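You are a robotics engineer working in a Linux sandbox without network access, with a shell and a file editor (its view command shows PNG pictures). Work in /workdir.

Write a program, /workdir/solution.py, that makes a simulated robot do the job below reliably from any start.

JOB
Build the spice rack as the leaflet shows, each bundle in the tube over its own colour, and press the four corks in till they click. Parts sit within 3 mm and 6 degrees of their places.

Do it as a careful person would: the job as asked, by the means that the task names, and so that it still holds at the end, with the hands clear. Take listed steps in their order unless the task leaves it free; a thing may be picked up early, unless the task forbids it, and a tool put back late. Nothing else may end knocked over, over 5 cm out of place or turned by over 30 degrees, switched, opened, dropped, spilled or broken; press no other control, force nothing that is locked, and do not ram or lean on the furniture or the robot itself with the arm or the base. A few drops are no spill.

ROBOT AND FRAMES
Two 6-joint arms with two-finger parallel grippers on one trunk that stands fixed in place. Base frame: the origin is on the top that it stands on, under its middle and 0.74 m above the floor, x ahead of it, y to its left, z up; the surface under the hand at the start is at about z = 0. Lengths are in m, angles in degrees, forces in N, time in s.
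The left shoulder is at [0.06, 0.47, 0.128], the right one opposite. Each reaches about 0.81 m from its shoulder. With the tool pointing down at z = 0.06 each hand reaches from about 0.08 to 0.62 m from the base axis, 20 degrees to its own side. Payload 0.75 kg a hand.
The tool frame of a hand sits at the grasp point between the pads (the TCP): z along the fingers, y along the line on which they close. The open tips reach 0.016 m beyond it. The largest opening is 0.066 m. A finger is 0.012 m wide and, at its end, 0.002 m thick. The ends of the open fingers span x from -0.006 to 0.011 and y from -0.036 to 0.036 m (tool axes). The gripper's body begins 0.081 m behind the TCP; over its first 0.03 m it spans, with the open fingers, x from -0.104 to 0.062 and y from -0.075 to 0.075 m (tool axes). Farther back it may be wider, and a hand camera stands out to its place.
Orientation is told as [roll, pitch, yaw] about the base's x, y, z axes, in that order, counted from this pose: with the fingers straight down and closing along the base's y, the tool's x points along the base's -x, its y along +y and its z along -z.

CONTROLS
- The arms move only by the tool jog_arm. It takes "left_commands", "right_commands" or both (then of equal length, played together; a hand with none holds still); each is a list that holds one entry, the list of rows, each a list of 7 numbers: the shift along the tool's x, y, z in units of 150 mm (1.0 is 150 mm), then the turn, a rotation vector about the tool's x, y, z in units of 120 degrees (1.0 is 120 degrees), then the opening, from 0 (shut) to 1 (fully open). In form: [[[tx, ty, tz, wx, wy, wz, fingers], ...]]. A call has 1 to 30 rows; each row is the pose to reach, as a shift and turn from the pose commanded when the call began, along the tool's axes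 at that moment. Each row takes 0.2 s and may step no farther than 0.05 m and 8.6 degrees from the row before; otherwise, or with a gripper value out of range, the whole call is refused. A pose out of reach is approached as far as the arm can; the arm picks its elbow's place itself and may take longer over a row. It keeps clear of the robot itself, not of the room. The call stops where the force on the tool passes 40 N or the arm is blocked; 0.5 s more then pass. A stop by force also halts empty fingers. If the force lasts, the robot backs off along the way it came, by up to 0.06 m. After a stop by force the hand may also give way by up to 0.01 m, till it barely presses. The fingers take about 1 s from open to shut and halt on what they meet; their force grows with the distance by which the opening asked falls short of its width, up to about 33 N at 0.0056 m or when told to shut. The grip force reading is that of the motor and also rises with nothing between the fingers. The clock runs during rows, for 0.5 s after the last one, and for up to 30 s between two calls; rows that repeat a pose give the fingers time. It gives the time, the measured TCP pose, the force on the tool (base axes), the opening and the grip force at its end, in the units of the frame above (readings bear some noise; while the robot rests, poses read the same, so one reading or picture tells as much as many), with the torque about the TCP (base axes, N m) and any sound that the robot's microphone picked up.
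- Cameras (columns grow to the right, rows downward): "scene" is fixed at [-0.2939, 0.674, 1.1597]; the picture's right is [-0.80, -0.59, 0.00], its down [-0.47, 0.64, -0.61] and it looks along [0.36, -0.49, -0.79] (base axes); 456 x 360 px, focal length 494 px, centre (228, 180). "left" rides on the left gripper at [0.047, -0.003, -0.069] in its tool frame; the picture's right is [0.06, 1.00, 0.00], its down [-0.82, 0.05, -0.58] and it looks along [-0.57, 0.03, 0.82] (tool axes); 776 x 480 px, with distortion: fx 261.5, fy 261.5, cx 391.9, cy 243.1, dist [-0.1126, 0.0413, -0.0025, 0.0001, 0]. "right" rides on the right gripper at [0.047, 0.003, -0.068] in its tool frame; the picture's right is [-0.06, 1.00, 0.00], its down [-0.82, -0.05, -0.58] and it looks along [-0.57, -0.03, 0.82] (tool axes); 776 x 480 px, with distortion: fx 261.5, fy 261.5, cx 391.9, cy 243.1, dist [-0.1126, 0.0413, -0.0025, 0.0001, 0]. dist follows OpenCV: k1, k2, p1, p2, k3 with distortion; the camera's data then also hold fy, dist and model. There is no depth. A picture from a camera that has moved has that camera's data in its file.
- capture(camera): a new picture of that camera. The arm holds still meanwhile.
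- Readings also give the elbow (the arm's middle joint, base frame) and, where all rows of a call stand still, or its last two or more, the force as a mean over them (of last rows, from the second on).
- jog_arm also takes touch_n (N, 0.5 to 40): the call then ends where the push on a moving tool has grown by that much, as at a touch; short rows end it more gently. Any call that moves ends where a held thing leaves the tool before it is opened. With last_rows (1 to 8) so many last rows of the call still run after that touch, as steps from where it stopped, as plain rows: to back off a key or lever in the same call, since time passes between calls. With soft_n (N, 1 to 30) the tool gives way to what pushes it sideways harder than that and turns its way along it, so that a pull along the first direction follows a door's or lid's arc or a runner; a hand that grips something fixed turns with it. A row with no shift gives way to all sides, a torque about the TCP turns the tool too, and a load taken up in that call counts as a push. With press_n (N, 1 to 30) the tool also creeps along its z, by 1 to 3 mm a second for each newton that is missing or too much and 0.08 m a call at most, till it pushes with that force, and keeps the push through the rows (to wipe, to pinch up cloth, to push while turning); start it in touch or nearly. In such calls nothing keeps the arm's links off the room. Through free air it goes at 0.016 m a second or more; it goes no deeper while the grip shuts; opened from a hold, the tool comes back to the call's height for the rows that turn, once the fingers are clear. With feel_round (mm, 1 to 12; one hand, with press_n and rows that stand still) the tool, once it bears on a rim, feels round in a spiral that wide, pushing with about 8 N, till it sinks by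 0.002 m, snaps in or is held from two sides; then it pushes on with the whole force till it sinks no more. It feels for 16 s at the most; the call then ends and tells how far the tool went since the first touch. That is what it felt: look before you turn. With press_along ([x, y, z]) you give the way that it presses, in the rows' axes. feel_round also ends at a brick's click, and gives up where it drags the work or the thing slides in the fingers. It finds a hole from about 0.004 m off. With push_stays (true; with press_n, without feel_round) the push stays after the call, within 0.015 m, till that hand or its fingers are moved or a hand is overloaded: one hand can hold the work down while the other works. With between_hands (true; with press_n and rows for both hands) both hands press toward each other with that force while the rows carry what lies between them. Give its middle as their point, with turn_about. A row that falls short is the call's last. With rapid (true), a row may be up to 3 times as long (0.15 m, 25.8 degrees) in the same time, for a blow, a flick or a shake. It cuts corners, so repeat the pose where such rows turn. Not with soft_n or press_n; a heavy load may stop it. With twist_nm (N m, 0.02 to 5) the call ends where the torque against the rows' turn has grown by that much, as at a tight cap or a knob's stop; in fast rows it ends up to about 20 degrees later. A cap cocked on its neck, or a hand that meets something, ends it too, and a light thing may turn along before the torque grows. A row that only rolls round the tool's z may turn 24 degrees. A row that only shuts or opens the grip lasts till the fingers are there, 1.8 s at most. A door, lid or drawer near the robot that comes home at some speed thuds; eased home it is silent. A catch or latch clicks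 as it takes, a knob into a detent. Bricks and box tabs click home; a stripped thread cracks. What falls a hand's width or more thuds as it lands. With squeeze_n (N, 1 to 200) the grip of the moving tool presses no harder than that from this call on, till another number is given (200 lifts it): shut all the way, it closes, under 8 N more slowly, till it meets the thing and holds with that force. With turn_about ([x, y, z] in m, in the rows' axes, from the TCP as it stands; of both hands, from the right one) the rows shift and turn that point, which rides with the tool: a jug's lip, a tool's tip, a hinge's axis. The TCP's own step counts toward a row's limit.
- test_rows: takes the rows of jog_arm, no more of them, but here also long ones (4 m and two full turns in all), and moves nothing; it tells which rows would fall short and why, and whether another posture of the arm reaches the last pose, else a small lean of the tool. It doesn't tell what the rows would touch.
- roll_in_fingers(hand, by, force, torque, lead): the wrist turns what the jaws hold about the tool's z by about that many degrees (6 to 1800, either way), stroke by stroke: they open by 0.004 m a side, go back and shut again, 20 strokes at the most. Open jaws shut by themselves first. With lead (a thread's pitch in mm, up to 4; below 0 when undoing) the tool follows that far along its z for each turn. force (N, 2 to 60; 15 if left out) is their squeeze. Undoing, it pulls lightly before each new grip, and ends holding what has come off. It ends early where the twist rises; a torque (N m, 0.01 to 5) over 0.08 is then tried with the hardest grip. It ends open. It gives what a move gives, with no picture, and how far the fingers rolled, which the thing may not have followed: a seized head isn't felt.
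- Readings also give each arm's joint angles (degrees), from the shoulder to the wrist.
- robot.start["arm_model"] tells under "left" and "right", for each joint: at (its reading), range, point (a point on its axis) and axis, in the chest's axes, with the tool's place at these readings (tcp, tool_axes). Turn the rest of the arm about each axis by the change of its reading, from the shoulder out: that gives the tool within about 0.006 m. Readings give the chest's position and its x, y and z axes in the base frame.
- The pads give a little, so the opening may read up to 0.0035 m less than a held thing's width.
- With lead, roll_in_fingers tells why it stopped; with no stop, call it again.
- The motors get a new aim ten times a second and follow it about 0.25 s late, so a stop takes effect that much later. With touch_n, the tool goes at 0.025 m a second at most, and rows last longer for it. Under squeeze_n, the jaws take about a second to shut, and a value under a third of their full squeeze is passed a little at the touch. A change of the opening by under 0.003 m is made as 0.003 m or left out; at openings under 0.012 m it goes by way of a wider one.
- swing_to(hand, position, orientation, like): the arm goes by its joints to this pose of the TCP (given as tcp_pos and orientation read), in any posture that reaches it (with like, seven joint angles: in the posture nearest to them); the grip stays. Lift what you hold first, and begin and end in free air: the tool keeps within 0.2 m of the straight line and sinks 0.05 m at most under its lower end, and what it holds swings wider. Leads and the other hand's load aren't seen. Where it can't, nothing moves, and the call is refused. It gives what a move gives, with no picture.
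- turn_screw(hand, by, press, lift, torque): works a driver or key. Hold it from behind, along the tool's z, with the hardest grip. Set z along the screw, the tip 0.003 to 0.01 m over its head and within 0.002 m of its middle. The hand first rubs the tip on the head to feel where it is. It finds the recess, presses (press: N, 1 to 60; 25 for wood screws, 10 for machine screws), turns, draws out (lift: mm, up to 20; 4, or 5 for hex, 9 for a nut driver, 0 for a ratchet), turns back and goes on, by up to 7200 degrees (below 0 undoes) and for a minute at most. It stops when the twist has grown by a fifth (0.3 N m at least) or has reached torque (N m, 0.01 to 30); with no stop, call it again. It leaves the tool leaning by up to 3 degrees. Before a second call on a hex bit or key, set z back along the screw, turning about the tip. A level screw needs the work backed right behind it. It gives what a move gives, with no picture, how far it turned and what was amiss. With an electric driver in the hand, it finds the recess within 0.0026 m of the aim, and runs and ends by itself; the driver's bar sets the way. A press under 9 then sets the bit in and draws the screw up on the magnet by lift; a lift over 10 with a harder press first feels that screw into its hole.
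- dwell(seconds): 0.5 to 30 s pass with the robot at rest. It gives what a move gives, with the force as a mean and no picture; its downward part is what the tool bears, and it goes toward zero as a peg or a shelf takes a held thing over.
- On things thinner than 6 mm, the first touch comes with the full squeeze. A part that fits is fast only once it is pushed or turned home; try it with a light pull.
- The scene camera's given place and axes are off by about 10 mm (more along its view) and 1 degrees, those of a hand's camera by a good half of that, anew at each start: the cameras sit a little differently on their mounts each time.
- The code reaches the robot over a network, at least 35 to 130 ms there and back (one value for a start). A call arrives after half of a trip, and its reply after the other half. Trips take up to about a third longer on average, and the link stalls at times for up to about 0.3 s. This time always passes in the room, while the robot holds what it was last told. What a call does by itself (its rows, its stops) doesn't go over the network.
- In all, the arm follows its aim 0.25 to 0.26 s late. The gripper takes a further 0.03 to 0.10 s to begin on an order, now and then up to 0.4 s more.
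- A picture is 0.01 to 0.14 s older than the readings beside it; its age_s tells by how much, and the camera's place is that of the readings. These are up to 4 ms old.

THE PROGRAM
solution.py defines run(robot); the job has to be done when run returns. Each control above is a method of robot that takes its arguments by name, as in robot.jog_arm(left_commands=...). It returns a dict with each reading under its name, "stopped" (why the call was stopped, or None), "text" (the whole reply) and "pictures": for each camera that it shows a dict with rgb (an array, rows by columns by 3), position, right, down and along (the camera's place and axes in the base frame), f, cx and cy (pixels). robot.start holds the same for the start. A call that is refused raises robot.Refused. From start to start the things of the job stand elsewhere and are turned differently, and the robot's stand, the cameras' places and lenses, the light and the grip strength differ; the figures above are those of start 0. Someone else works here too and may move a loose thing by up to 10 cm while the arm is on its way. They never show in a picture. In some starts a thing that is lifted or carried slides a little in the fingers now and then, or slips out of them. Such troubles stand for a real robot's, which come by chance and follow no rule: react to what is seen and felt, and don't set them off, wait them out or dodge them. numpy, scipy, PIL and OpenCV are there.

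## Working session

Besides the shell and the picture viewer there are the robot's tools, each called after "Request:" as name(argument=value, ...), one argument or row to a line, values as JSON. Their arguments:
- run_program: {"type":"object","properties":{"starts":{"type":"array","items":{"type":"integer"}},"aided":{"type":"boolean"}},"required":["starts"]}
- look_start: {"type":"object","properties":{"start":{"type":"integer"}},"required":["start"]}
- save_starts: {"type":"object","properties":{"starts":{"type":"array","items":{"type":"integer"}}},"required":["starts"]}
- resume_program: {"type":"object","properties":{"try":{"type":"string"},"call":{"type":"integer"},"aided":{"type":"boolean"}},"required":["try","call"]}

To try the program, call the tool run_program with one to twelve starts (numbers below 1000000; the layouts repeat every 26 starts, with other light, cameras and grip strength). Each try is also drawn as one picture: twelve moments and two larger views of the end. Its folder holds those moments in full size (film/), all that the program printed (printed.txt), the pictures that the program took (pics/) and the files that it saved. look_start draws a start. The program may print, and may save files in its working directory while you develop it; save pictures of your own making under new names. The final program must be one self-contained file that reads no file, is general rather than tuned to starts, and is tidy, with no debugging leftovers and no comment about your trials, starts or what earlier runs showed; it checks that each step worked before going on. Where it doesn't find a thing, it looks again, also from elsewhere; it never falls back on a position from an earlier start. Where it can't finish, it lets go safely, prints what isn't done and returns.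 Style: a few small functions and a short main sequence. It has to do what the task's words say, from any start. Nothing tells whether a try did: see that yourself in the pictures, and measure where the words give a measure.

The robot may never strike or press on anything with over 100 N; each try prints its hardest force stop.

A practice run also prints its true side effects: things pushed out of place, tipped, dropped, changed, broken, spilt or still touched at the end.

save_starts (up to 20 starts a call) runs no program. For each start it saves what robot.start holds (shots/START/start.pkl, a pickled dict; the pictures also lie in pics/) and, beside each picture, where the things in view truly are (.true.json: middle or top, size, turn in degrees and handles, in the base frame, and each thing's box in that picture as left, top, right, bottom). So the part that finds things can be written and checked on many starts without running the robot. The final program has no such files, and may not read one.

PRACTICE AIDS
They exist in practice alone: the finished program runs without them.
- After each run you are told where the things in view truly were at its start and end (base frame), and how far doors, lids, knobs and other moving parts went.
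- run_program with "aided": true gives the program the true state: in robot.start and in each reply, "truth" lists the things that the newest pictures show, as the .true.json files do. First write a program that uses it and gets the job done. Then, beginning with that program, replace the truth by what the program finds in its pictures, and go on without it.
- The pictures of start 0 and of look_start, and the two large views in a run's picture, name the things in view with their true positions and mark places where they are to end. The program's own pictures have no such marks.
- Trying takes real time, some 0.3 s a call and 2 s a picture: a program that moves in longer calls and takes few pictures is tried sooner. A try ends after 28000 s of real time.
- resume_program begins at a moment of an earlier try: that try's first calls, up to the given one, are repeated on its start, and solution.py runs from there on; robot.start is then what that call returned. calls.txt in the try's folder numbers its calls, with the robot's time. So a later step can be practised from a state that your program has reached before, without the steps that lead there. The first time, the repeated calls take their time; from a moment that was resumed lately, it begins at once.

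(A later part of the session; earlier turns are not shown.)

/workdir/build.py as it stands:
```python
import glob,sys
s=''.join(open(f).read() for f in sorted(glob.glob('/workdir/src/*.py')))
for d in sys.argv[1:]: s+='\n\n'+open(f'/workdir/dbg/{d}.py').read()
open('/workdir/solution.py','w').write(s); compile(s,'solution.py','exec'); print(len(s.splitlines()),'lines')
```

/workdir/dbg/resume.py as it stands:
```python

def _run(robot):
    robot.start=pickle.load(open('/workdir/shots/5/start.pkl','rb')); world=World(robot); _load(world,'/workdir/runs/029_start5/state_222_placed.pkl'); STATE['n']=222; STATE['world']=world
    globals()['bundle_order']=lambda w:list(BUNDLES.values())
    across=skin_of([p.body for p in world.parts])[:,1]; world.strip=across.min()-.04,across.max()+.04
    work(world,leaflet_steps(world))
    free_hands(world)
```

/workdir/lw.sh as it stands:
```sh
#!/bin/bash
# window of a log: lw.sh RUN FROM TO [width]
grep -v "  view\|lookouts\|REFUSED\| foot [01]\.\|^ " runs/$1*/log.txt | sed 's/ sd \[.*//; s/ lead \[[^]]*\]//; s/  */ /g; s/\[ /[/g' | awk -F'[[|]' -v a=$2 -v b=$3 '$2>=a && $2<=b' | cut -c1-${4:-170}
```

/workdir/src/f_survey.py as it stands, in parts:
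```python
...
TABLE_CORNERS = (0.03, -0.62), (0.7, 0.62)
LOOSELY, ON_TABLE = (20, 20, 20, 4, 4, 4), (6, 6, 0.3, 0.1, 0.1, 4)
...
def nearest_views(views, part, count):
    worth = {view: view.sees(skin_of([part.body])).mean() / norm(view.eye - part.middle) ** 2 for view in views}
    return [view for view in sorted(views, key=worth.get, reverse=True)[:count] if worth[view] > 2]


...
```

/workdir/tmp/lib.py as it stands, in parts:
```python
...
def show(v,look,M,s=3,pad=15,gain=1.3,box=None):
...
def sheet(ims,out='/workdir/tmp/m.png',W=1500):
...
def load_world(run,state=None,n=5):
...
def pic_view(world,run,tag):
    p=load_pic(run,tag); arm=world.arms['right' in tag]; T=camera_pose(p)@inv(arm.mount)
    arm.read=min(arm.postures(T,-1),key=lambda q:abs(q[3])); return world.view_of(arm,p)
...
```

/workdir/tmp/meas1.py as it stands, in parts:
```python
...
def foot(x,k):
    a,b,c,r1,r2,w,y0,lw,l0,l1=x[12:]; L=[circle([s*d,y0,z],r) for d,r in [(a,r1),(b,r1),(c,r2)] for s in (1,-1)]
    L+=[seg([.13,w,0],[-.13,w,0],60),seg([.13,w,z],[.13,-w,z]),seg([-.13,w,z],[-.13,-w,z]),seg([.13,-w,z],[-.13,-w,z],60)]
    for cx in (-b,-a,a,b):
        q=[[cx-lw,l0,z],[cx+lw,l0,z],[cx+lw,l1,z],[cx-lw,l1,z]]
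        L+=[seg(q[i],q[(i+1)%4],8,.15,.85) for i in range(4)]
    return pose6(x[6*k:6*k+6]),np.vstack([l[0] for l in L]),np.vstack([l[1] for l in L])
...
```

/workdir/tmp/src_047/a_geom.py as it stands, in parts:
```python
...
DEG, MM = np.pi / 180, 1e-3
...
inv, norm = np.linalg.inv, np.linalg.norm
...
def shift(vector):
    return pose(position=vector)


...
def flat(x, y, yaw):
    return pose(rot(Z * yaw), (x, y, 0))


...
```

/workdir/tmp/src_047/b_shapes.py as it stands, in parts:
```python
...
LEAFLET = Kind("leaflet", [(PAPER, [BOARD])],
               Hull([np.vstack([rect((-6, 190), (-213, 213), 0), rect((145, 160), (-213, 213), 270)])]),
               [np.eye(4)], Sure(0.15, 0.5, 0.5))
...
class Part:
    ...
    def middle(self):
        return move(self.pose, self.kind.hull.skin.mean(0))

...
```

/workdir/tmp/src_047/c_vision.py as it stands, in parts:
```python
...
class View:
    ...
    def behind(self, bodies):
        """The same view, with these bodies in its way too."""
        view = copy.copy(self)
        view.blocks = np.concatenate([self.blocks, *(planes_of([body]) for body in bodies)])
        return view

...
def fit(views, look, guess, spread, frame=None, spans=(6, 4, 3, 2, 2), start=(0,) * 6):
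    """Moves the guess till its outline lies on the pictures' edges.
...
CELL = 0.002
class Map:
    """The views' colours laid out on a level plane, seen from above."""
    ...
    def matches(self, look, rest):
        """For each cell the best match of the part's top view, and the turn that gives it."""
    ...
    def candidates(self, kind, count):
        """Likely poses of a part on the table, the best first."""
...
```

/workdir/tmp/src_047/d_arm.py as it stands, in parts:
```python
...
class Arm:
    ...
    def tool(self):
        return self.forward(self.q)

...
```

```bash
cd /workdir; ls runs/047_start32 | grep -v "^fit\|^p[0-9]" ; ls runs/047_start32/film; sed -n 1,5p runs/047_start32/calls.txt; cat res.py; cat tmp/lib.py; ./lw.sh 047_start32 875 925 200
```

```text
calls.txt
film
film.png
log.txt
pics
printed.txt
solution.py
state_169_survey.pkl
state_209_placed.pkl
state_250_placed.pkl
state_292_placed.pkl
state_333_placed.pkl
state_352_placed.pkl
state_395_placed.pkl
state_414_placed.pkl
state_458_placed.pkl
state_495_survey.pkl
state_536_placed.pkl
state_585_survey.pkl
state_624_placed.pkl
state_666_placed.pkl
state_707_placed.pkl
state_747_placed.pkl
state_786_placed.pkl
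state_829_placed.pkl
state_869_placed.pkl
state_909_survey.pkl
state_946_placed.pkl
00_0s.png
01_56s.png
02_99s.png
03_175s.png
04_281s.png
05_396s.png
06_606s.png
07_794s.png
08_978s.png
09_1206s.png
10_1414s.png
11_1682s.png
1 1.5 s swing_to
2 2.7 s swing_to
3 4.1 s dwell
4 4.2 s capture
5 12.0 s swing_to
"""res.py RUN CALL [dbg...]: builds a solution that resumes from the state saved at that call"""
import glob,sys,subprocess
f=glob.glob(f'/workdir/runs/{sys.argv[1]}*/state_{sys.argv[2]}_*.pkl')[0]; n=int(f.split('/')[3].split('start')[1].split('_')[0])
open('/workdir/dbg/resume.py','w').write(f'''
def _run(robot):
    robot.start=pickle.load(open('/workdir/shots/{n%26}/start.pkl','rb')); world=World(robot); _load(world,'{f}'); STATE['n']={sys.argv[2]}; STATE['world']=world
    globals()['bundle_order']=lambda w:list(BUNDLES.values())
    across=skin_of([p.body for p in world.parts])[:,1]; world.strip=across.min()-.04,across.max()+.04
    work(world,leaflet_steps(world))
    free_hands(world)
''')
subprocess.run(['python','build.py','log','resume']+sys.argv[3:]); print(f)
import glob,pickle,time,sys
for _f in sorted(glob.glob('/workdir/src/*.py')): exec(compile(open(_f).read(),_f,'exec'))
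np.set_printoptions(precision=2,suppress=True,linewidth=170)
def show(v,look,M,s=3,pad=15,gain=1.3,box=None):
    ol=v.outline(look,M)
    if not ol: return np.zeros((20,20,3),np.uint8)
    uv=np.vstack([o[2] for o in ol]); h,w=v.rgb.shape[:2]
    x0,y0=np.maximum(uv.min(0)-pad,0).astype(int); x1,y1=np.minimum(uv.max(0)+pad,(w,h)).astype(int)
    if box: x0,y0,x1,y1=box
    im=cv2.resize(np.clip(v.rgb[y0:y1,x0:x1]*gain,0,255).astype(np.uint8),None,fx=s,fy=s,interpolation=cv2.INTER_CUBIC)
    for a,b in uv[::1 if s>=2 else 2]: cv2.circle(im,(int((a-x0+.5)*s),int((b-y0+.5)*s)),0 if s<4 else 1,(0,255,255),-1)
    return im
def sheet(ims,out='/workdir/tmp/m.png',W=1500):
    from PIL import Image
    x=y=hh=0; pl=[]
    for im in ims:
        if x+im.shape[1]>W and x: x=0; y+=hh+3; hh=0
        pl.append((x,y,im)); x+=im.shape[1]+3; hh=max(hh,im.shape[0])
    S=Image.new('RGB',(W,y+hh))
    for x,y,im in pl: S.paste(Image.fromarray(im),(x,y))
    S.save(out)
def datasets(pat='runs/012_start*/log.pkl'):
    for f in sorted(glob.glob('/workdir/'+pat)):
        st,F,cal,LOG=pickle.load(open(f,'rb'))
        tf=[t for l in LOG[:10] for t in l['truth'] if 'foot' in t['name']][0]; d=np.r_[F[:2,3]-tf['centre'][:2],0]
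        yield f.split('/')[3],st,F,cal,LOG,d
def fingers(T,w): return [(FINGER,T@pose(rot(Z*a))@shift(Y*w/2)) for a in(0,np.pi)]
def view(l,col=None,extra=[]):
    b=planes_of(fingers(l['T'][l['side']],l['w'][l['side']])+extra); b[...,3]-=.003
    return View(l['pic'],l['C'],b,col)
class FakeRobot:
    class Refused(Exception): pass
    def __init__(s,start): s.start=start
def restore(world,l):
    for a,r,w in zip(world.arms,l['read'],l['w']): a.read=r; a.width=w
    arm=[a for a in world.arms if a.side==l['side']][0]
    return arm,world.view_of(arm,l['pic'])
def load_world(run,state=None,n=5):
    f=sorted(glob.glob(f'/workdir/runs/{run}*/state_*.pkl'),key=lambda f:int(f.split('_')[-2]))[-1] if state is None else glob.glob(f'/workdir/runs/{run}*/state_{state}_*.pkl')[0]
    n=int(f.split('/')[3].split('start')[1].split('_')[0])%26
    world=World(FakeRobot(pickle.load(open(f'/workdir/shots/{n}/start.pkl','rb'))))
    d=pickle.load(open(f,'rb')); K={k.name:k for k in [FOOT,LEAFLET]+[k for k,_ in KIT]}
    world.parts=[Part(K[n],p,h) for n,p,h in d['parts']]; world.foot=world.parts[0]; world.unseen=world.unseen if d['unseen'] else []
    world.built={(K[k],x):world.parts[i] for (k,x),i in d.get('built',{}).items()}
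    for a,v,l in zip(world.arms,d['arms'],d['loads']): vars(a).update(v); a.load=None if l is None else world.parts[l]
    return world
def pic_path(run,tag):
    d=glob.glob(f'/workdir/runs/{run}*')[0]
    caps=[int(l.split()[0]) for l in open(d+'/calls.txt') if 'capture' in l]
    mine=sorted(glob.glob(d+'/p*_*.pkl'),key=lambda f:int(f.split('/p')[-1].split('_')[0])); pngs=sorted([f for f in glob.glob(d+'/pics/*.png') if '/000_' not in f],key=lambda f:int(f.split('/')[-1].split('_')[0]))
    return pngs[len(pngs)-len(mine)+mine.index(f'{d}/p{tag}.pkl')] if mine else f'{d}/pics/{tag}.png'
def load_pic(run,tag):
    import json
    f=pic_path(run,tag); p=json.load(open(f[:-3]+'json')); p['rgb']=cv2.imread(f)[...,::-1]; return p
def load_fit(run,n):
    vs,name,guess,spread,frame,M=pickle.load(open(sorted(glob.glob(f'/workdir/runs/{run}*/fit{n:03d}.pkl'))[0],'rb')); K={k.name:k for k in [FOOT,LEAFLET]+[k for k,_ in KIT]}
    return [View(load_pic(run,t),c,b,col) for t,c,b,col in vs],K[name],guess,spread,frame,M
def pic_view(world,run,tag):
    p=load_pic(run,tag); arm=world.arms['right' in tag]; T=camera_pose(p)@inv(arm.mount)
    arm.read=min(arm.postures(T,-1),key=lambda q:abs(q[3])); return world.view_of(arm,p)
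def truth_world(n):
    import json
    T={}
    for f in glob.glob(f'/workdir/shots/{n}/pics/*.true.json'):
        for t in json.load(open(f))['things']: T[(t['name'],tuple(t['centre']))]=t
    w=World(FakeRobot(pickle.load(open(f'/workdir/shots/{n}/start.pkl','rb')))); w.unseen=[]
    K={'basalt foot':FOOT,'rack post':POST,'rack rail':RAIL,'spice tube':TUBE,'tube cork':CORK,**{k.name:k for k in BUNDLES.values()}}
    for (name,c),t in sorted(T.items()):
        k=K[name]; yaw=t['yaw']*DEG-(np.pi/2 if t['tilt']==90 else 0)
        p=Part(k,flat(0,0,yaw)@k.rests[0],k is FOOT); p.pose=shift(np.r_[np.array(c[:2])-p.middle[:2],0])@p.pose
        w.parts.append(p)
        if k is FOOT: w.foot=p
    t=max([p for p in w.parts if p.kind is TUBE],key=lambda p:p.middle[0])
    w.parts.append(Part(LEAFLET,flat(t.middle[0]+.073,t.middle[1]+.25,0),True))
    across=skin_of([p.body for p in w.parts])[:,1]; w.strip=across.min()-.04,across.max()+.04
    return w
[875|1929] follow_foot
[878|1933] survey
[909|1974] cork355,90/1.0
[909|1975] plan cork -69 left cost 3.7 open 45 from [355.2 89.5 14. ] above [-37. 45. 58. -37. 103. 124.] toolz [-1.4 -6.9 -7.1] toolx [1.4 6.9 -7.1] grip [-5.7 0. 26.7]
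[913|1982] fit#131 cork 0.94 d [0.6 -0. -0.2] [0. 0. 0.2] 
[915|1984] glide l z56.4 err [-0.2 0.7 1.3] [0. 0.2 -0.2] w44.8 
[916|1985] glide l z26.4 err [-0.8 0.6 0.1] [0.1 0.2 -0. ] w44.8 
[918|1988] glide l z86.4 err [0.1 -0.6 -0.9] [-0. 0.1 0.2] tip [0.1 -0.6 -0.9] z 61.2 w27.2 
[921|1992] glide l z211.3 err [-0.3 -0.3 2.6] [-0.2 -0.1 -0. ] tip [-0.2 -0.4 2.7] z 189.7 w27.2 
[923|1998] eyes [array([-104.7, -99.9, 128.8]), array([8.1, -146.5, 124.7])]
```

```bash
cd /workdir; cat > tmp/q1.py <<'E'
exec(open('/workdir/tmp/lib.py').read())
w=load_world('047_start32',869)
for a in w.arms: print(a.side,a.q/DEG,a.tool[:3,3],a.width,a.limits/DEG)
for p in w.parts: print(p.kind.name,p.middle*1000)
print(w.foot.pose)
E
python tmp/q1.py; sed -n 865,880p runs/047_start32/calls.txt
```

```text
left [-28.95  65.53  16.74 -78.77 107.4  -94.76] [0.44 0.04 0.19] 0.066 [[-175. -104.    2. -175. -105. -175.]
 [ 175.   70.  178.  175.  126.  175.]]
right [  58.21   22.66   54.57   -6.78   87.3  -155.78] [ 0.35 -0.04  0.26] 0.0372 [[-175. -104.    2. -175. -105. -175.]
 [ 175.   70.  178.  175.  126.  175.]]
foot [339.28 -40.64  16.5 ]
leaflet [662.95 -74.49 123.73]
rail [339.61 -40.62  99.38]
post [449.43 -33.72  62.95]
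post [229.38 -47.4   62.98]
tube [361.74 -39.76  92.46]
tube [408.48 -37.1   92.28]
tube [316.08 -42.85  92.21]
tube [269.92 -45.49  91.96]
cork [355.4   89.78  14.02]
cork [270.53 -44.53 175.08]
cork [317.09 -42.76 174.02]
cork [361.79 -39.96 174.29]
vanilla bundle [408.18 -36.49  84.11]
cinnamon bundle [362.13 -39.84  84.29]
lemongrass bundle [316.31 -43.27  83.51]
vetiver bundle [270.53 -45.9   83.65]
[[-1.    0.07  0.    0.34]
 [-0.07 -1.    0.   -0.04]
 [ 0.    0.    1.    0.  ]
 [ 0.    0.    0.    1.  ]]
865 1497.1 s dwell
866 1497.2 s capture
867 1499.6 s swing_to
868 1501.0 s dwell
869 1501.1 s capture
870 1504.1 s swing_to
871 1506.0 s swing_to
872 1507.1 s swing_to
873 1509.2 s swing_to
874 1511.1 s swing_to
875 1513.9 s swing_to
876 1516.2 s swing_to
877 1517.6 s dwell
878 1517.7 s capture
879 1519.9 s swing_to
880 1521.3 s dwell
```

```bash
cd /workdir; cp solution.py tmp/solution_047.py; cat > solution.py <<'E'
import cv2
def run(robot):
    print(robot.start['text'][:1500])
    for c in ('scene','left','right'):
        robot.capture(camera=c)
E
```

```text
(no output)
```

Request:
resume_program(
  try="047_start32",
  call=873,
)

```text
start 32: the program ran to its end; ended at 1508 s after 3 calls; force stops 0; side effects: none; picture: runs/048_start32/film.png
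truly, at the start (base frame, m): basalt foot middle [0.329, -0.042, 0.017], turned -176.0 degrees; rack post middle [0.377, 0.283, 0.011], turned 0.0 degrees; rack post middle [0.213, -0.441, 0.011], turned -98.0 degrees; rack rail middle [0.195, 0.218, 0.008], turned -83.0 degrees; spice tube middle [0.265, -0.33, 0.013], turned 90.0 degrees; spice tube middle [0.302, -0.173, 0.013], turned 108.0 degrees; spice tube middle [0.221, -0.277, 0.013], turned 91.0 degrees; spice tube middle [0.458, -0.323, 0.013], turned 92.0 degrees; vanilla bundle middle [0.259, -0.37, 0.008], turned 89.0 degrees; cinnamon bundle middle [0.428, -0.246, 0.008], turned 92.0 degrees; lemongrass bundle middle [0.431, -0.282, 0.008], turned 89.0 degrees; vetiver bundle middle [0.446, -0.375, 0.008], turned 88.0 degrees; tube cork middle [0.389, -0.451, 0.013], turned 175.0 degrees; tube cork middle [0.559, -0.418, 0.013], turned 76.0 degrees; tube cork middle [0.275, 0.271, 0.013], turned 101.0 degrees; tube cork middle [0.345, 0.088, 0.013], turned 12.0 degrees
truly, at the end (base frame, m): basalt foot middle [0.329, -0.042, 0.017], turned -176.0 degrees; rack post middle [0.439, -0.034, 0.063], turned 7.0 degrees; rack post middle [0.22, -0.05, 0.063], turned 58.0 degrees; rack rail middle [0.33, -0.042, 0.101], turned -176.0 degrees; spice tube middle [0.261, -0.047, 0.093], turned 168.0 degrees; spice tube middle [0.352, -0.041, 0.093], turned -178.0 degrees; spice tube middle [0.398, -0.037, 0.093], turned -177.0 degrees; spice tube middle [0.307, -0.044, 0.093], turned 179.0 degrees; vanilla bundle middle [0.398, -0.038, 0.085], turned -3.0 degrees; cinnamon bundle middle [0.351, -0.04, 0.085], turned 40.0 degrees; lemongrass bundle middle [0.306, -0.046, 0.085], turned 18.0 degrees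; vetiver bundle middle [0.263, -0.046, 0.085], turned -52.0 degrees; tube cork middle [0.261, -0.047, 0.175], turned 0.0 degrees; tube cork middle [0.352, -0.04, 0.175], turned 157.0 degrees; tube cork middle [0.306, -0.044, 0.175], turned -178.0 degrees; tube cork middle [0.345, 0.088, 0.013], turned 12.0 degrees
time_s: 1507.6
left_tcp_pos: [0.411, 0.0623, 0.1977]
left_orientation: [-53.8, -1.7, -55.2]
left_force: [14.2, -9.4, 10.0]
left_wrist_torque: [-0.33, -0.03, 0.27]
left_width: 0.066
left_grasp_force: 0.1
left_joint angles: [33.0, 65.1, 0.0, 2.3, 60.0, 119.6, 5.5]
left_elbow: [0.309, 0.308, 0.2]
right_tcp_pos: [0.235, -0.4022, 0.2495]
right_orientation: [0.4, 4.0, -1.8]
right_force: [8.7, 3.9, 3.6]
right_wrist_torque: [0.03, -0.32, 0.02]
right_width: 0.0372
right_grasp_force: 0.1
right_joint angles: [19.2, -29.9, 0.0, 114.0, 1.9, 99.6, 21.3]
right_elbow: [-0.0331, -0.502, 0.418]
chest position: [-0.0001, -0.0002, 0.1281]
chest axes: [[1.0, 0.0, 0.0], [0.0, 1.0, 0.0], [0.0, 0.0, 1.0]]
```

```bash
cd /workdir; cat > tmp/q1.py <<'E'
exec(open('/workdir/tmp/lib.py').read())
import re
w=load_world('047_start32',869)
print([a.bend/DEG for a in w.arms],w.arms[0].links)
el=[]
for f in glob.glob('/workdir/runs/04[57]_*/log.txt'):
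    for l in open(f):
        m=re.search(r'above \[([^\]]*)\]',l)
        if m: el.append(float(m.group(1).split()[2]))
print(np.sort(el)[:30],len(el))
E
python tmp/q1.py; ls runs/048_start32/pics
```

```text
[np.float64(11.219730954586966), np.float64(11.221965830288017)] [0.31 0.3  0.2 ]
[28. 37. 39. 43. 44. 44. 47. 47. 47. 50. 53. 53. 54. 54. 54. 54. 55. 55. 56. 56. 57. 58. 58. 59. 59. 60. 60. 61. 62. 62.] 381
936_scene.json
936_scene.png
937_left.json
937_left.png
938_right.json
938_right.png
```

View /workdir/runs/048_start32/pics/936_scene.png

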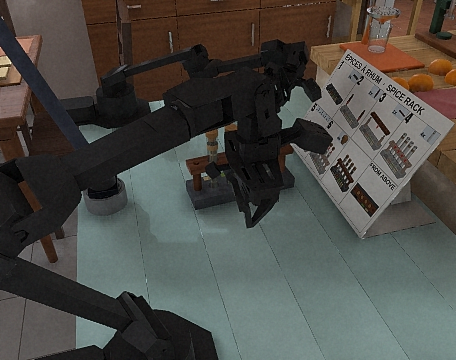

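```bash
cd /workdir; cat tmp/sh.py tmp/ed.py; python tmp/sh.py 047_start24 134 138 143; ./lw.sh 047_start24 940 1100 200 | grep -v glide
```

```text
import sys,cv2,numpy as np
from PIL import Image
def sheet(ims,out='/workdir/tmp/m.png',W=1500):
    x=y=hh=0; pl=[]
    for im in ims:
        if x+im.shape[1]>W and x: x=0; y+=hh+3; hh=0
        pl.append((x,y,im)); x+=im.shape[1]+3; hh=max(hh,im.shape[0])
    S=Image.new('RGB',(W,y+hh))
    for x,y,im in pl: S.paste(Image.fromarray(im),(x,y))
    S.save(out)
run=sys.argv[1]
sheet([np.array(Image.open(f'/workdir/runs/{run}/fit{int(n):03d}.jpg' if n.isdigit() else f'/workdir/runs/{run}/{n}').convert('RGB')) for n in sys.argv[2:]])
def sub(f,a,b,n=1):
    f='/workdir/'+f; s=open(f).read(); assert a in s,(f,a); assert n==0 or s.count(a)==n,(f,a,s.count(a)); open(f,'w').write(s.replace(a,b))
def between(f,a,b,new):
    f='/workdir/'+f; s=open(f).read(); i=s.index(a); j=s.index(b,i) if b else len(s); open(f,'w').write(s[:i]+new+s[j:])
[953|2071] cork274,181/1.0
[953|2072] plan cork -69 left cost 2.9 open 45 from [274.2 181.3 14. ] above [-70. 6. 117. 34. 62. 73.] toolz [2.1 -4.5 -8.7] toolx [3.6 -7.9 5. ] grip [-4. 0. 27.9]
[959|2084] fit#144 cork 0.00 d [0. 0. 0.] [0. 0. -0.] 
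[959|2084] TROUBLE the cork is no longer where it lay
[959|2084] free_hands
[961|2087] follow_foot
[964|2090] survey
[994|2123] cork202,235/0.3
[994|2123] plan cork -69 left cost 3.8 open 45 from [202.2 234.5 14.1] above [-59. -10. 129. 0. 60. -24.] toolz [1.6 -9.3 -3.4] toolx [0.6 -3.4 9.4] grip [-7.5 -0. 23.7]
[997|2127] fit#145 cork 0.53 d [1. -1.5 -0. ] [0. -0. 0.2] 
[1011|2153] eyes [array([-73.8, -111.7, 151.2]), array([34.2, -148.7, 122.8])]
[1016|2159] fit#148 cork 0.82 d [-0.9 4.3 1.4] [17.1 3.6 -0.1] 50 40 50 39 61 42 82
[1016|2159] fit#149 tube 0.43 d [-0.9 1.4 -1. ] [0.1 0.3 0. ] 
[1018|2177] stir [-0. 0.3 -0.2] z 165.2
[1019|2183] PECK dip 10 True [0.1 0.7 -6. ]
[1020|2185] LOWER True [-0. -0.8 -0.5]
[1025|2196] fit#152 cork 0.91 d [-0.8 -0.1 0.7] [0.5 0.6 -0.2] 91
[1033|2209] fit#155 cork 0.78 d [-0.4 1.1 0.7] [-0.2 0.4 -0. ] 
[1033|2209] press
[1041|2224] PUSH l [0. -0. -4.] [1.24, -0.21, 12.36] tip [0.1 0.2 -0.2] 
[1042|2228] PUSH l [0. -0. -6.] [2.96, -3.31, 16.88] tip [-0.2 0.1 -0.2] 
[1043|2233] PUSH l [0. -0. -8.] [5.27, -6.95, 23.1] tip [-0.6 0.6 -0.6] 
[1044|2238] jog_arm {} ['heard: snap']
[1044|2238] PUSH l [0. -0. -10.] [3.97, -4.6, 23.2] tip [-1.1 0.4 -0.8] CLICK
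[1045|2242] PUSH l [0. 0. 0.] [3.22, -5.08, 3.68] tip [0.2 -0.3 1. ] CLICK
[1046|2245] press
[1052|2257] PUSH l [0. -0. -4.] [0.67, -1.09, 12.85] tip [0.1 0.4 -0.4] 
[1053|2262] jog_arm {} ['heard: snap']
[1053|2262] PUSH l [0. -0. -6.] [-0.01, 0.82, 14.96] tip [-0.8 1. -1. ] CLICK
[1054|2266] PUSH l [0. 0. 0.] [2.08, -2.61, 3.22] tip [0. 0.2 0.5] CLICK
[1055|2268] press
[1060|2279] PUSH l [0. -0. -4.] [-1.32, 0.69, 10.81] tip [-1.1 -0.2 -0.6] 
[1061|2282] jog_arm {} ['heard: snap']
[1061|2282] PUSH l [0. -0. -6.] [2.68, -4.77, 17.89] tip [0.1 0.2 -0.7] CLICK
[1062|2286] PUSH l [0. 0. 0.] [-0.1, 1.31, 0.26] tip [-0.5 0.5 0.6] CLICK
[1063|2289] press
[1067|2298] PUSH l [0. -0. -4.] [-3.88, 5.96, 7.76] tip [-1. 1.4 -0.8] 
[1068|2302] jog_arm {} ['heard: snap']
[1068|2302] PUSH l [0. -0. -6.] [2.91, -4.21, 16.66] tip [-0.6 1.1 -0.6] CLICK
[1069|2305] PUSH l [0. 0. 0.] [-3.65, 6.64, -4.63] tip [-0.2 0.6 0.6] CLICK
[1070|2308] free_hands
```

View /workdir/tmp/m.png

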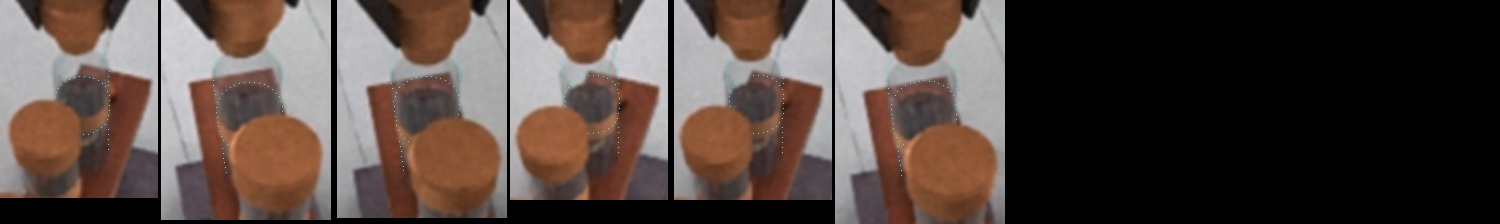

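```bash
cd /workdir; ./lw.sh 047_start26 695 742 200 | grep -v "glide"; echo ....; ./lw.sh 047_start36 608 642 200| grep -v "glide"
```

```text
[699|1497] eyes [array([-169.7, -171.1, 183.9]), array([-67.3, -259.8, 138.9])]
[704|1505] fit#113 cork 0.96 d [-0.2 -1.2 0. ] [-2.1 1.9 0. ] 96
[704|1505] fit#114 tube 0.37 d [1.2 0.8 0.2] [0.1 -0.1 0. ] 
[706|1518] stir [-1.1 -0.5 3.9] z 169.6
[706|1518] PECK dip 10 False [0.2 1. -3.1]
[713|1529] fit#117 cork 0.95 d [-0.2 0.2 0.5] [-0.3 0.4 -0. ] 95
[713|1529] fit#118 tube 0.40 d [1. 0.3 -0.6] [0.1 -0.1 0. ] 
[715|1542] stir [0.7 0.3 3.5] z 168.4
[715|1542] PECK dip 10 False [2. 1.8 -3.5]
[722|1552] fit#121 cork 0.93 d [0.1 0. -0.2] [-0.4 0.3 0. ] 93
[722|1552] fit#122 tube 0.29 d [1.3 0.9 -0.2] [0.1 0. 0. ] 
[724|1566] stir [-0.9 -0.4 3.7] z 168.9
[724|1566] PECK dip 10 False [0.4 1.1 -3.3]
[731|1576] fit#125 cork 0.96 d [-0.5 -0.6 0.3] [-0.6 0.5 -0. ] 96
[731|1576] fit#126 tube 0.31 d [1.4 0.7 -0.2] [0.1 0.1 0. ] 
[733|1589] stir [-0.6 0.1 1.6] z 166.8
[734|1595] PECK dip 10 True [-0.6 0.4 -6.8]
[735|1597] LOWER True [1.2 -1.6 0.2]
[740|1610] fit#129 cork 0.43 d [-3.7 -5.2 3.3] [-11.2 9.6 -0.2] 30 27 30 10 27 0 23 0 43 40 0
[740|1610] TROUBLE the cork cannot be made out in the fingers
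[740|1610] free_hands
....
[613|1370] fit#96 cork 0.95 d [-0.1 -2.6 -0.2] [-0. -0. 0.1] 
[625|1390] eyes [array([-72. , 268.6, 150.1]), array([-176.9, 171.1, 187.9])]
[630|1397] fit#99 cork 0.96 d [-1.5 0.9 -0.3] [1.2 1.4 0. ] 96
[630|1397] fit#100 tube 0.59 d [-0.7 -0.1 0.1] [0.2 -0.7 0. ] 
[633|1414] stir [-0.9 -2.1 1.7] z 167.3
[634|1420] PECK dip 10 True [-1.1 -0.7 -6.8]
[635|1422] LOWER True [-0.4 0.4 -0.2]
[640|1435] fit#103 cork 0.43 d [-5. 3.8 2.3] [9. 9.8 0.1] 33 30 33 23 33 13 37 37 43 7 23
[640|1435] TROUBLE the cork cannot be made out in the fingers
[640|1435] free_hands
```

```bash
cd /workdir; python - <<'E'
from PIL import Image
import numpy as np
ims=[Image.open(f'runs/{r}/fit{n:03d}.jpg') for r,n in (('047_start26',125),('047_start26',129),('047_start36',99),('047_start36',103))]
ims=[i.resize((i.width*2,i.height*2),Image.BICUBIC) for i in ims]
W=max(ims[0].width+ims[1].width,ims[2].width+ims[3].width)+10; H=max(ims[0].height,ims[1].height)
S=Image.new('RGB',(W,H+max(ims[2].height,ims[3].height)+5))
S.paste(ims[0],(0,0));S.paste(ims[1],(ims[0].width+10,0));S.paste(ims[2],(0,H+5));S.paste(ims[3],(ims[2].width+10,H+5));S.save('tmp/m.png')
E
./lw.sh 047_start26 740 760 200;  ./lw.sh 047_start36 640 660 200
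```

```text
[740|1610] fit#129 cork 0.43 d [-3.7 -5.2 3.3] [-11.2 9.6 -0.2] 30 27 30 10 27 0 23 0 43 40 0
[740|1610] TROUBLE the cork cannot be made out in the fingers
[740|1610] free_hands
[743|1624] glide l z219.7 err [-1.1 0.7 -1. ] [0.2 0.3 -0. ] tip [-1.3 0.8 -1. ] z 191.3 w27.4 
[746|1630] glide l z39.2 err [0.3 1. 0.7] [0.1 -0.3 0.3] tip [0.4 1. 0.7] z 12.6 w27.4 
[747|1631] glide l z26.2 err [-0.1 -0.7 2. ] [-0.1 0.1 -0.2] tip [-0.1 -0.8 2. ] z 0.9 w27.4 
[749|1633] glide l z60.4 err [-1.1 -0.9 -0.5] [0.2 0.2 -0.1] w37.2 
[750|1634] glide l z89.9 err [-0.5 0.3 -0.4] [0. 0. -0.2] w37.2 
[751|1635] follow_foot
[754|1639] survey
[640|1435] fit#103 cork 0.43 d [-5. 3.8 2.3] [9. 9.8 0.1] 33 30 33 23 33 13 37 37 43 7 23
[640|1435] TROUBLE the cork cannot be made out in the fingers
[640|1435] free_hands
[643|1445] glide r z220.9 err [-1.6 -0.9 -2.2] [-0.1 0.1 0.1] tip [-1.7 -1. -2.2] z 190.0 w27.4 
[647|1453] glide r z40.6 err [0.6 0.2 0.6] [-0.1 -0. -0.1] tip [0.6 0.1 0.6] z 12.4 w27.4 
[648|1454] glide r z27.6 err [0.1 0.6 1.1] [0.1 -0.1 -0.2] tip [0.1 0.6 1.1] z -0.1 w27.4 
[650|1456] glide r z62.8 err [-1.6 -1.6 -0.3] [-0.3 0.2 -0.1] w37.4 
[651|1457] glide r z92.6 err [-1.1 -0.1 -1. ] [0.1 0. 0.1] w37.4 
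[652|1459] follow_foot
[655|1463] survey
```

View /workdir/tmp/m.png

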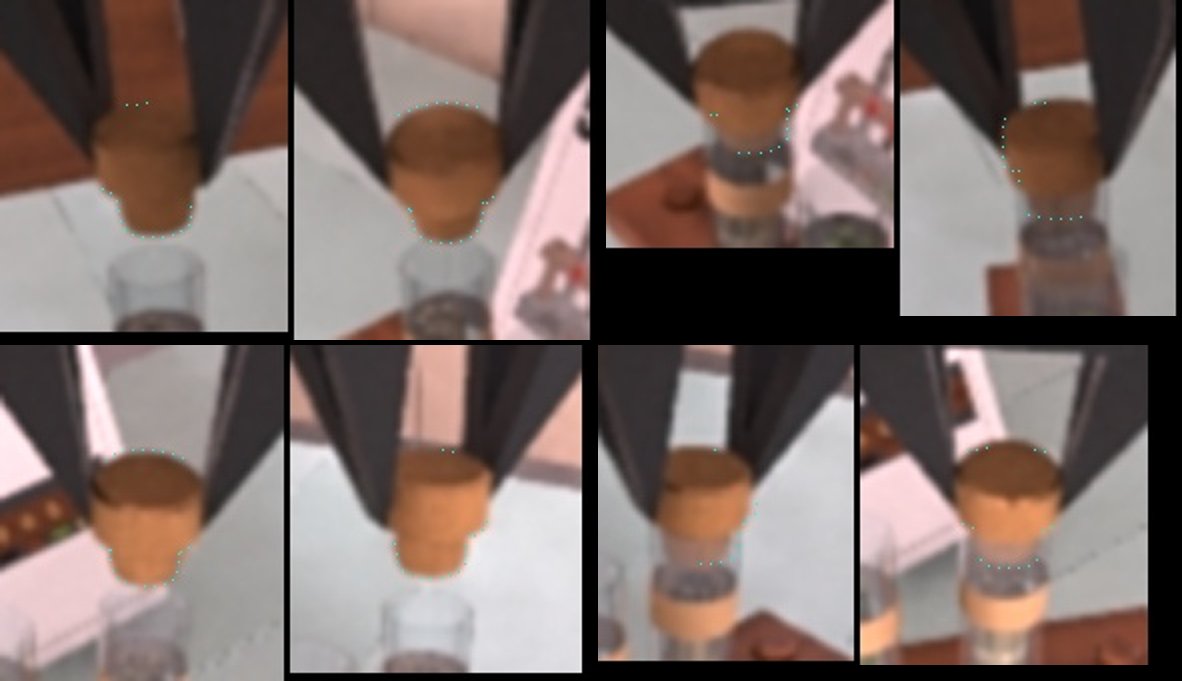

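```bash
cd /workdir; for r in 25 38 32; do echo == $r; cat runs/047_start$r/printed.txt; grep -A1 "\] survey" runs/047_start$r/log.txt | grep -v "survey\|--" | cut -c1-260; grep "plan \|TROUBLE\|free_hands" runs/047_start$r/log.txt | sed 's/above.*//' | cut -c1-100 | tail -n +3; done
```

```text
== 25
Setback: the vetiver bundle is not in the fingers.
Setback: no cork can be taken.
The rack is built and all four corks have clicked.
[124|339] foot346,43 leaf642,26 rail190,395 post398,249 post254,-351 cork284,324/1.0 cork471,92/1.0 cork355,-403/1.0 cork578,-309/1.0 vani237,-298 cinn434,-126 lemo435,-171 veti446,-305 tube272,-235 tube268,-189 tube267,-149 tube474,-228
[543|1237] cork471,92/1.0 cork284,323/1.0 cork356,-403/1.0 vani238,-298 cinn433,-125 lemo436,-172 veti357,-293
[930|2081] cork578,-309/1.0
[198|525] plan rail TABLE [380. 440.] left cost 4.0 open 62 from [190.5 395.3   6.8] 
[214|550] plan rail 0 left cost 1.0 open 62 from [380.  440.    6.8] 
[253|634] plan tube -69 right cost 5.0 open 36 from [ 272.1 -235.5   13.1] 
[294|747] plan tube -23 right cost 7.6 open 32 from [ 267.7 -188.9   13. ] 
[340|855] plan tube TABLE [ 120. -201.] right cost 5.6 open 42 from [ 267.1 -149.1   13. ] 
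[358|877] plan tube 23 right cost 2.6 open 42 from [ 200. -200.   13.] 
[397|963] plan tube TABLE [ 120. -197.] right cost 5.9 open 42 from [ 474.2 -228.1   12.9] 
[416|989] plan tube 69 right cost 2.9 open 42 from [ 200.  -200.    12.9] 
[465|1128] plan vetiver bundle 69 right cost 3.5 open 32 from [ 446.2 -305.1    7.6] 
[478|1146] TROUBLE the vetiver bundle is not in the fingers
[478|1146] free_hands
[543|1239] plan cork TABLE [440. 360.] left cost 8.7 open 45 from [471.   91.5  14. ] 
[561|1271] plan vetiver bundle 69 right cost 3.3 open 32 from [ 357.1 -292.5    7.6] 
[611|1374] plan vanilla bundle -69 right cost 3.7 open 32 from [ 237.7 -297.7    7.5] 
[651|1448] plan cinnamon bundle TABLE [ 328. -284.] right cost 6.1 open 32 from [ 432.8 -125.1    7.
[671|1476] plan cinnamon bundle -23 right cost 3.4 open 32 from [ 260.  -280.     7.5] 
[709|1558] plan lemongrass bundle TABLE [ 252. -199.] right cost 6.2 open 32 from [ 436.1 -171.7    
[727|1582] plan lemongrass bundle 23 right cost 3.2 open 32 from [ 320.  -200.     7.6] 
[768|1698] plan cork -69 left cost 2.4 open 45 from [284.5 323.3  14. ] 
[808|1815] plan cork -23 left cost 2.5 open 45 from [440. 360.  14.] 
[858|1950] plan cork 23 right cost 2.6 open 45 from [ 355.9 -402.9   14. ] 
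[894|2041] free_hands
[930|2083] plan cork 69 right cost 2.8 open 45 from [ 577.5 -309.    14. ] 
[1007|2289] free_hands
== 38
Setback: the tube is not in the fingers.
Setback: the vetiver bundle is not in the fingers.
Setback: no cork can be taken.
Setback: the cork is no longer where it lay.
The rack is built and all four corks have clicked.
[134|344] foot361,30 leaf638,26 rail188,391 post271,241 post248,-341 cork343,290/1.0 cork264,102/1.0 cork537,-274/1.0 cork328,-392/1.0 vani221,-267 cinn437,-136 lemo428,-176 veti424,-281 tube258,-168 tube267,-228 tube457,-225 tube197,-93
[441|991] cork343,290/1.0 cork264,102/1.0 cork328,-393/1.0 vani221,-266 cinn436,-135 lemo429,-177 veti425,-280 tube190,-189 tube463,-225
[625|1345] cork343,290/1.0 cork264,102/1.0 cork328,-393/1.0 vani221,-267 cinn436,-135 lemo429,-177 veti431,-273
[990|2141] cork542,-272/-1.0
[1028|2186] cork538,-274/1.0
[209|513] plan rail 0 left cost 5.1 open 52 from [188.4 391.3   7.8] 
[275|692] plan tube -69 right cost 4.2 open 42 from [ 267.2 -228.    12.8] 
[317|781] plan tube -23 right cost 7.4 open 42 from [197.2 -93.3  12.6] 
[363|884] plan tube TABLE [ 203. -160.] right cost 6.3 open 42 from [ 258.1 -167.9   13. ] 
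[376|900] TROUBLE the tube is not in the fingers
[376|900] free_hands
[441|992] plan tube 23 right cost 3.9 open 42 from [ 190.2 -189.    12.8] 
[484|1101] plan tube TABLE [ 201. -160.] right cost 6.1 open 42 from [ 463.1 -225.    12.8] 
[507|1135] plan tube 69 right cost 3.2 open 42 from [200.  -80.   12.8] 
[547|1240] plan vetiver bundle 69 right cost 3.5 open 32 from [ 424.6 -279.8    7.6] 
[560|1259] TROUBLE the vetiver bundle is not in the fingers
[560|1259] free_hands
[625|1347] plan vetiver bundle 69 right cost 4.0 open 32 from [ 431.4 -272.7    7.7] 
[665|1449] plan vanilla bundle -69 right cost 4.6 open 32 from [ 221.4 -267.     7.7] 
[707|1546] plan cinnamon bundle TABLE [ 132. -201.] right cost 6.9 open 32 from [ 435.9 -134.7    7.
[729|1581] plan cinnamon bundle -23 right cost 4.0 open 32 from [ 200.  -200.     7.6] 
[769|1679] plan lemongrass bundle TABLE [ 252. -247.] right cost 6.6 open 32 from [ 429.1 -176.9    
[789|1706] plan lemongrass bundle 23 right cost 3.9 open 32 from [ 320.  -240.     7.6] 
[830|1822] plan cork -69 left cost 2.3 open 45 from [342.9 289.9  14. ] 
[871|1923] plan cork -23 right cost 2.6 open 45 from [ 328.2 -392.6   14. ] 
[914|2022] plan cork 23 right cost 2.7 open 45 from [264.1 102.   14. ] 
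[955|2104] free_hands
[990|2141] plan cork TABLE [ 453. -333.] right cost 6.0 open 45 from [ 542.3 -272.3   12. ] 
[994|2149] TROUBLE the cork is no longer where it lay
[994|2149] free_hands
[1028|2187] plan cork 69 right cost 2.6 open 45 from [ 538.  -273.7   14. ] 
[1120|2439] free_hands
== 32
Setback: no tube can be taken.
Setback: the vanilla bundle could not be gripped.
Setback: the left arm was stopped on its way.
The rack is built and all four corks have clicked.
[169|411] foot339,-41 leaf663,-74 rail205,219 post386,283 post227,-442 cork355,90/1.0 cork402,-449/1.0 cork573,-416/1.0 cork284,271/1.0 vani273,-371 cinn440,-244 lemo443,-280 veti459,-374 tube314,-172 tube235,-277 tube471,-322
[495|1049] cork355,90/1.0 cork403,-449/1.0 cork576,-418/1.0 cork285,271/1.0 vani272,-371 cinn441,-243 lemo443,-281 veti459,-374 tube281,-330
[585|1236] cork355,90/1.0 cork403,-448/1.0 cork284,271/1.0 cork581,-419/1.0 vani345,-304 cinn440,-243 lemo443,-280 veti459,-374
[909|1974] cork355,90/1.0
[250|571] plan rail 0 left cost 2.8 open 62 from [205.5 219.    7.4] 
[292|650] plan tube -69 right cost 2.6 open 42 from [ 234.9 -277.4   12.9] 
[333|748] plan tube TABLE [ 124. -265.] right cost 6.0 open 42 from [ 313.8 -172.2   13. ] 
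[352|770] plan tube -23 right cost 3.0 open 42 from [ 200. -240.   13.] 
[395|873] plan tube TABLE [ 120. -243.] right cost 6.0 open 42 from [ 471.  -321.9   13. ] 
[414|895] plan tube 23 right cost 3.0 open 42 from [ 200. -240.   13.] 
[458|1003] free_hands
[495|1050] plan tube 69 right cost 3.7 open 42 from [ 280.8 -329.9   13. ] 
[536|1170] plan vanilla bundle -69 right cost 3.7 open 32 from [ 272.4 -371.5    7.6] 
[551|1186] TROUBLE the vanilla bundle could not be gripped
[551|1186] free_hands
[585|1237] plan vanilla bundle -69 right cost 3.9 open 32 from [ 345.  -304.3    7.5] 
[624|1314] plan vetiver bundle 69 right cost 4.3 open 32 from [ 458.8 -374.1    7.6] 
[666|1402] plan cinnamon bundle -23 right cost 5.3 open 26 from [ 439.7 -242.9    7.6] 
[707|1487] plan lemongrass bundle 23 right cost 4.3 open 32 from [ 443.  -280.2    7.6] 
[747|1614] plan cork 69 right cost 2.3 open 45 from [ 403.2 -447.9   14. ] 
[786|1729] plan cork 23 left cost 2.7 open 45 from [284.2 271.   14.1] 
[829|1831] plan cork -23 right cost 2.7 open 45 from [ 580.8 -419.2   14. ] 
[869|1919] plan cork -69 left cost 3.6 open 45 from [355.4  89.8  14. ] 
[873|1925] TROUBLE the left arm was stopped on its way
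[873|1925] free_hands
[909|1975] plan cork -69 left cost 3.7 open 45 from [355.2  89.5  14. ] 
[987|2171] free_hands
```

```bash
cd /workdir; cat > tmp/q2.py <<'E'
exec(open('/workdir/tmp/lib.py').read())
run,a,b=sys.argv[1],int(sys.argv[2]),int(sys.argv[3]); spot=np.array(eval(sys.argv[4]))*MM; kind=globals()[sys.argv[5]]
w=load_world(run,b)
tags=sorted((f.split('/p')[-1][:-4] for f in glob.glob(f'/workdir/runs/{run}/p*_*.pkl')),key=lambda t:int(t.split('_')[0]))
tags=[t for t in tags if a<int(t.split('_')[0])<=b]; print(tags)
views=[]
for t in tags:
    for arm in w.arms: arm.width=.066
    v=pic_view(w,run,t); v.tag=t; views.append(v)
    # partner parked
fixed=[p for p in w.parts if p.home]
views=[v.behind([p.body for p in fixed if p.kind is not LEAFLET]) for v in views]
chart=Map(views,0.012,*TABLE_CORNERS)
ims=[]
for match,guess in chart.candidates(kind,44):
    part=Part(kind,guess)
    if norm(part.middle[:2]-spot)<0.03:
        near=nearest_views(views,part,2); f=fit(near,kind.look,guess,ON_TABLE,shift(part.middle))
        print('%.2f %.2f'%(match,f.score),part.middle*1000,guess[2,2].round(2),[v.tag for v in near])
        ims+=[show(v,kind.look,f.pose) for v in near]
for rest in kind.rests:
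    best,_=chart.matches(kind.look,rest); c,r=((spot-chart.low)/CELL).astype(int); print('best here',best[r-10:r+10,c-10:c+10].max())
print('colour',chart.colours[r-2:r+2,c-2:c+2].mean((0,1)))
rgbmap=np.clip(np.dstack([chart.colours[...,0]*200+60,chart.colours[...,2]*60+150,chart.colours[...,1]*200+150])*chart.seen[...,None],0,255).astype(np.uint8)
ims.append(cv2.resize(rgbmap.transpose(1,0,2)[::-1,::-1].copy(),None,fx=1.5,fy=1.5))
p=Part(kind,flat(*spot,0)@kind.rests[0])
ims+=[show(v,kind.look,p.pose,pad=40,s=2) for v in nearest_views(views,p,4)]
sheet(ims)
E
python tmp/q2.py 047_start38 376 441 "(538,-274)" CORK
```

```text
['380_left', '383_left', '386_left', '389_left', '392_left', '395_left', '398_right', '401_right', '404_right', '407_right', '410_right', '413_left', '416_left', '419_left', '422_left', '425_left', '429_right', '432_right', '435_right', '438_right', '441_right']
best here 0.1791611909866333
best here 0.16805121302604675
best here 0.15510053932666779
best here 0.1791611909866333
colour [ 0.39 -0.31 -0.66  0.02]
```

View /workdir/tmp/m.png

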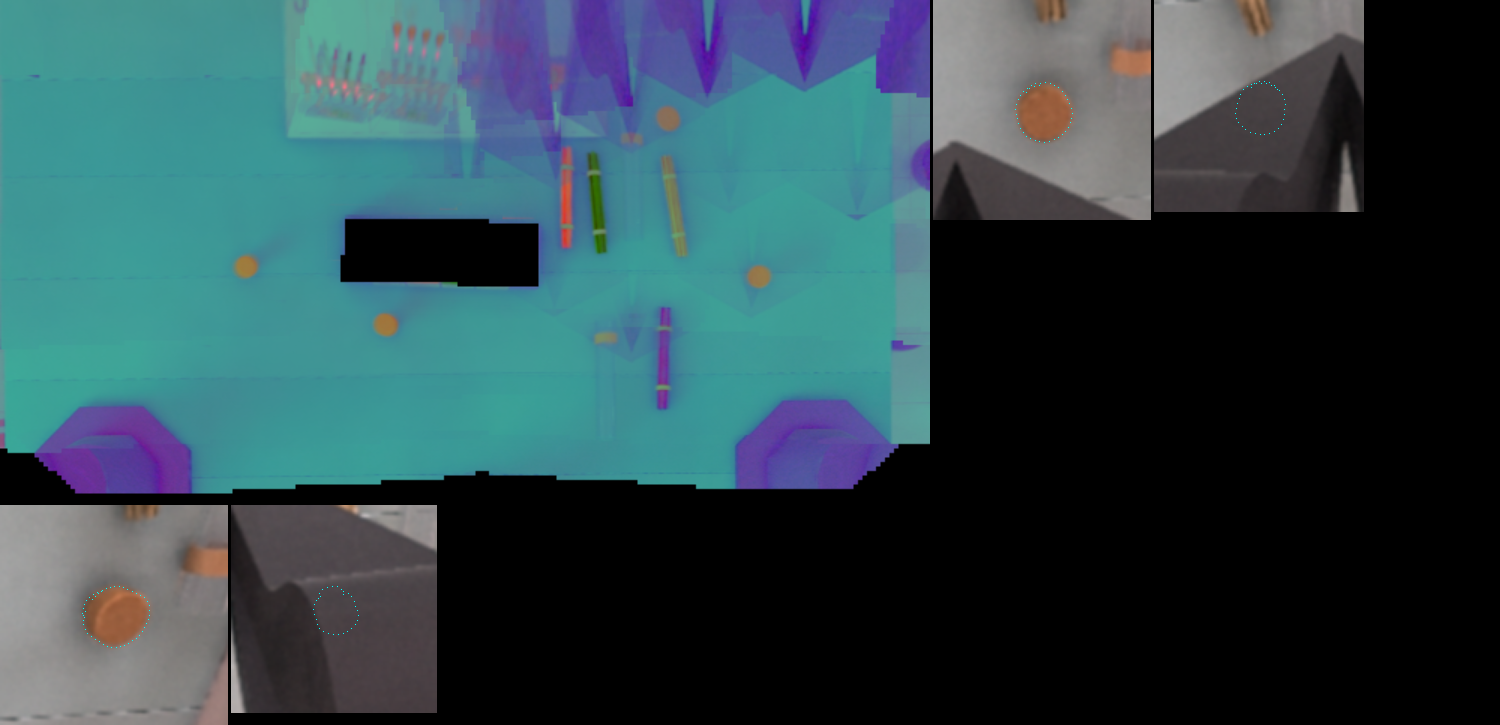

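```bash
cd /workdir; grep -h -B3 "not in the fingers" runs/04[57]*/log.txt | sed 's/ lead \[[^]]*\]//' | cut -c1-330 | grep -v "fit#" | sed "s/{'hand.*}//" | head -40
```

```text
[374|792]   glide r z51.3 err [-0.   0.2  0.4] [-0.  0. -0.]  w41.7 
[375|794]   glide r z21.3 err [ 0.3 -0.2  0.1] [-0.1  0.1  0.1]  w41.7 
[377|797]    jog_arm {} (right hand): the held thing left the tool; the commanded pose is now the []
[377|797] TROUBLE the tube is not in the fingers
--
[474|1139]   glide r z18.5 err [-0.3  0.1  0. ] [-0.1 -0.   0. ]  w32.0 
[476|1142]   glide r z78.5 err [0.3 0.7 0.3] [-0.  -0.  -0.1] tip [0.2 0.8 0.3] z 69.3 w14.9 
[478|1146]    swing_to  nd): th
[478|1146] TROUBLE the vetiver bundle is not in the fingers
--
[487|1162]   glide r z48.4 err [-0.4  0.7  0.4] [-0.1  0.   0.3]  w31.8 
[488|1163]   glide r z18.4 err [-0.  -0.5 -0.2] [-0.   0.2  0.2]  w31.8 
[490|1166]    jog_arm {} (right hand): the held thing left the tool; the commanded pose is now the []
[490|1166] TROUBLE the vanilla bundle is not in the fingers
--
[373|896]   glide r z51.0 err [-0.2 -1.  -0.1] [ 0.   0.  -0.1]  w41.6 
[374|897]   glide r z21.0 err [ 0.  -0.3  0.2] [ 0.1 -0.1  0.1]  w41.6 
[376|900]    jog_arm {} (right hand): the held thing left the tool; the commanded pose is now the []
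[376|900] TROUBLE the tube is not in the fingers
--
[557|1254]   glide r z18.5 err [-1.3  0.5 -2.4] [-0.1  0.5 -0. ]  w32.1 
[558|1254]   glide r z18.5 err [-0.6 -0.4 -2.1] [-0.1  0.4  0.1]  w32.1 
[560|1259]    jog_arm {} (right hand): the held thing left the tool; the commanded pose is now the []
[560|1259] TROUBLE the vetiver bundle is not in the fingers
```

```bash
cd /workdir; sed -i 's/arm.width=.066/arm.width=float(sys.argv[6]) if arm.side=="right" else .066/' tmp/q2.py; python tmp/q2.py 047_start38 955 990 "(538,-274)" CORK 0.037; cp tmp/m.png tmp/m1.png; python tmp/q2.py 047_start32 100 169 "(281,-330)" TUBE 0.066
```

```text
['960_left', '963_left', '966_left', '969_left', '972_left', '975_left', '978_right', '981_right', '984_right', '987_right', '990_right']
0.84 0.79 [ 541.72 -272.02   14.05] 1.0 ['984_right']
0.84 1.00 [ 542.02 -272.28   11.95] -1.0 ['984_right']
0.76 0.41 [ 542.12 -271.09   14.3 ] 0.0 ['984_right']
0.72 0.65 [ 542.41 -273.66   14.12] 0.34 ['984_right']
best here 0.8372162580490112
best here 0.7590370178222656
best here 0.7243252396583557
best here 0.8372162580490112
colour [ 0.49 -0.43 -0.61  0.02]
['103_right', '108_left', '111_left', '114_left', '117_left', '120_left', '123_left', '126_right', '129_right', '132_right', '135_right', '138_right', '141_left', '144_left', '147_left', '150_left', '153_left', '157_right', '160_right', '163_right', '166_right', '169_right']
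best here 0.004233786836266518
colour [ 0.02  0.02 -0.13  0.01]
```

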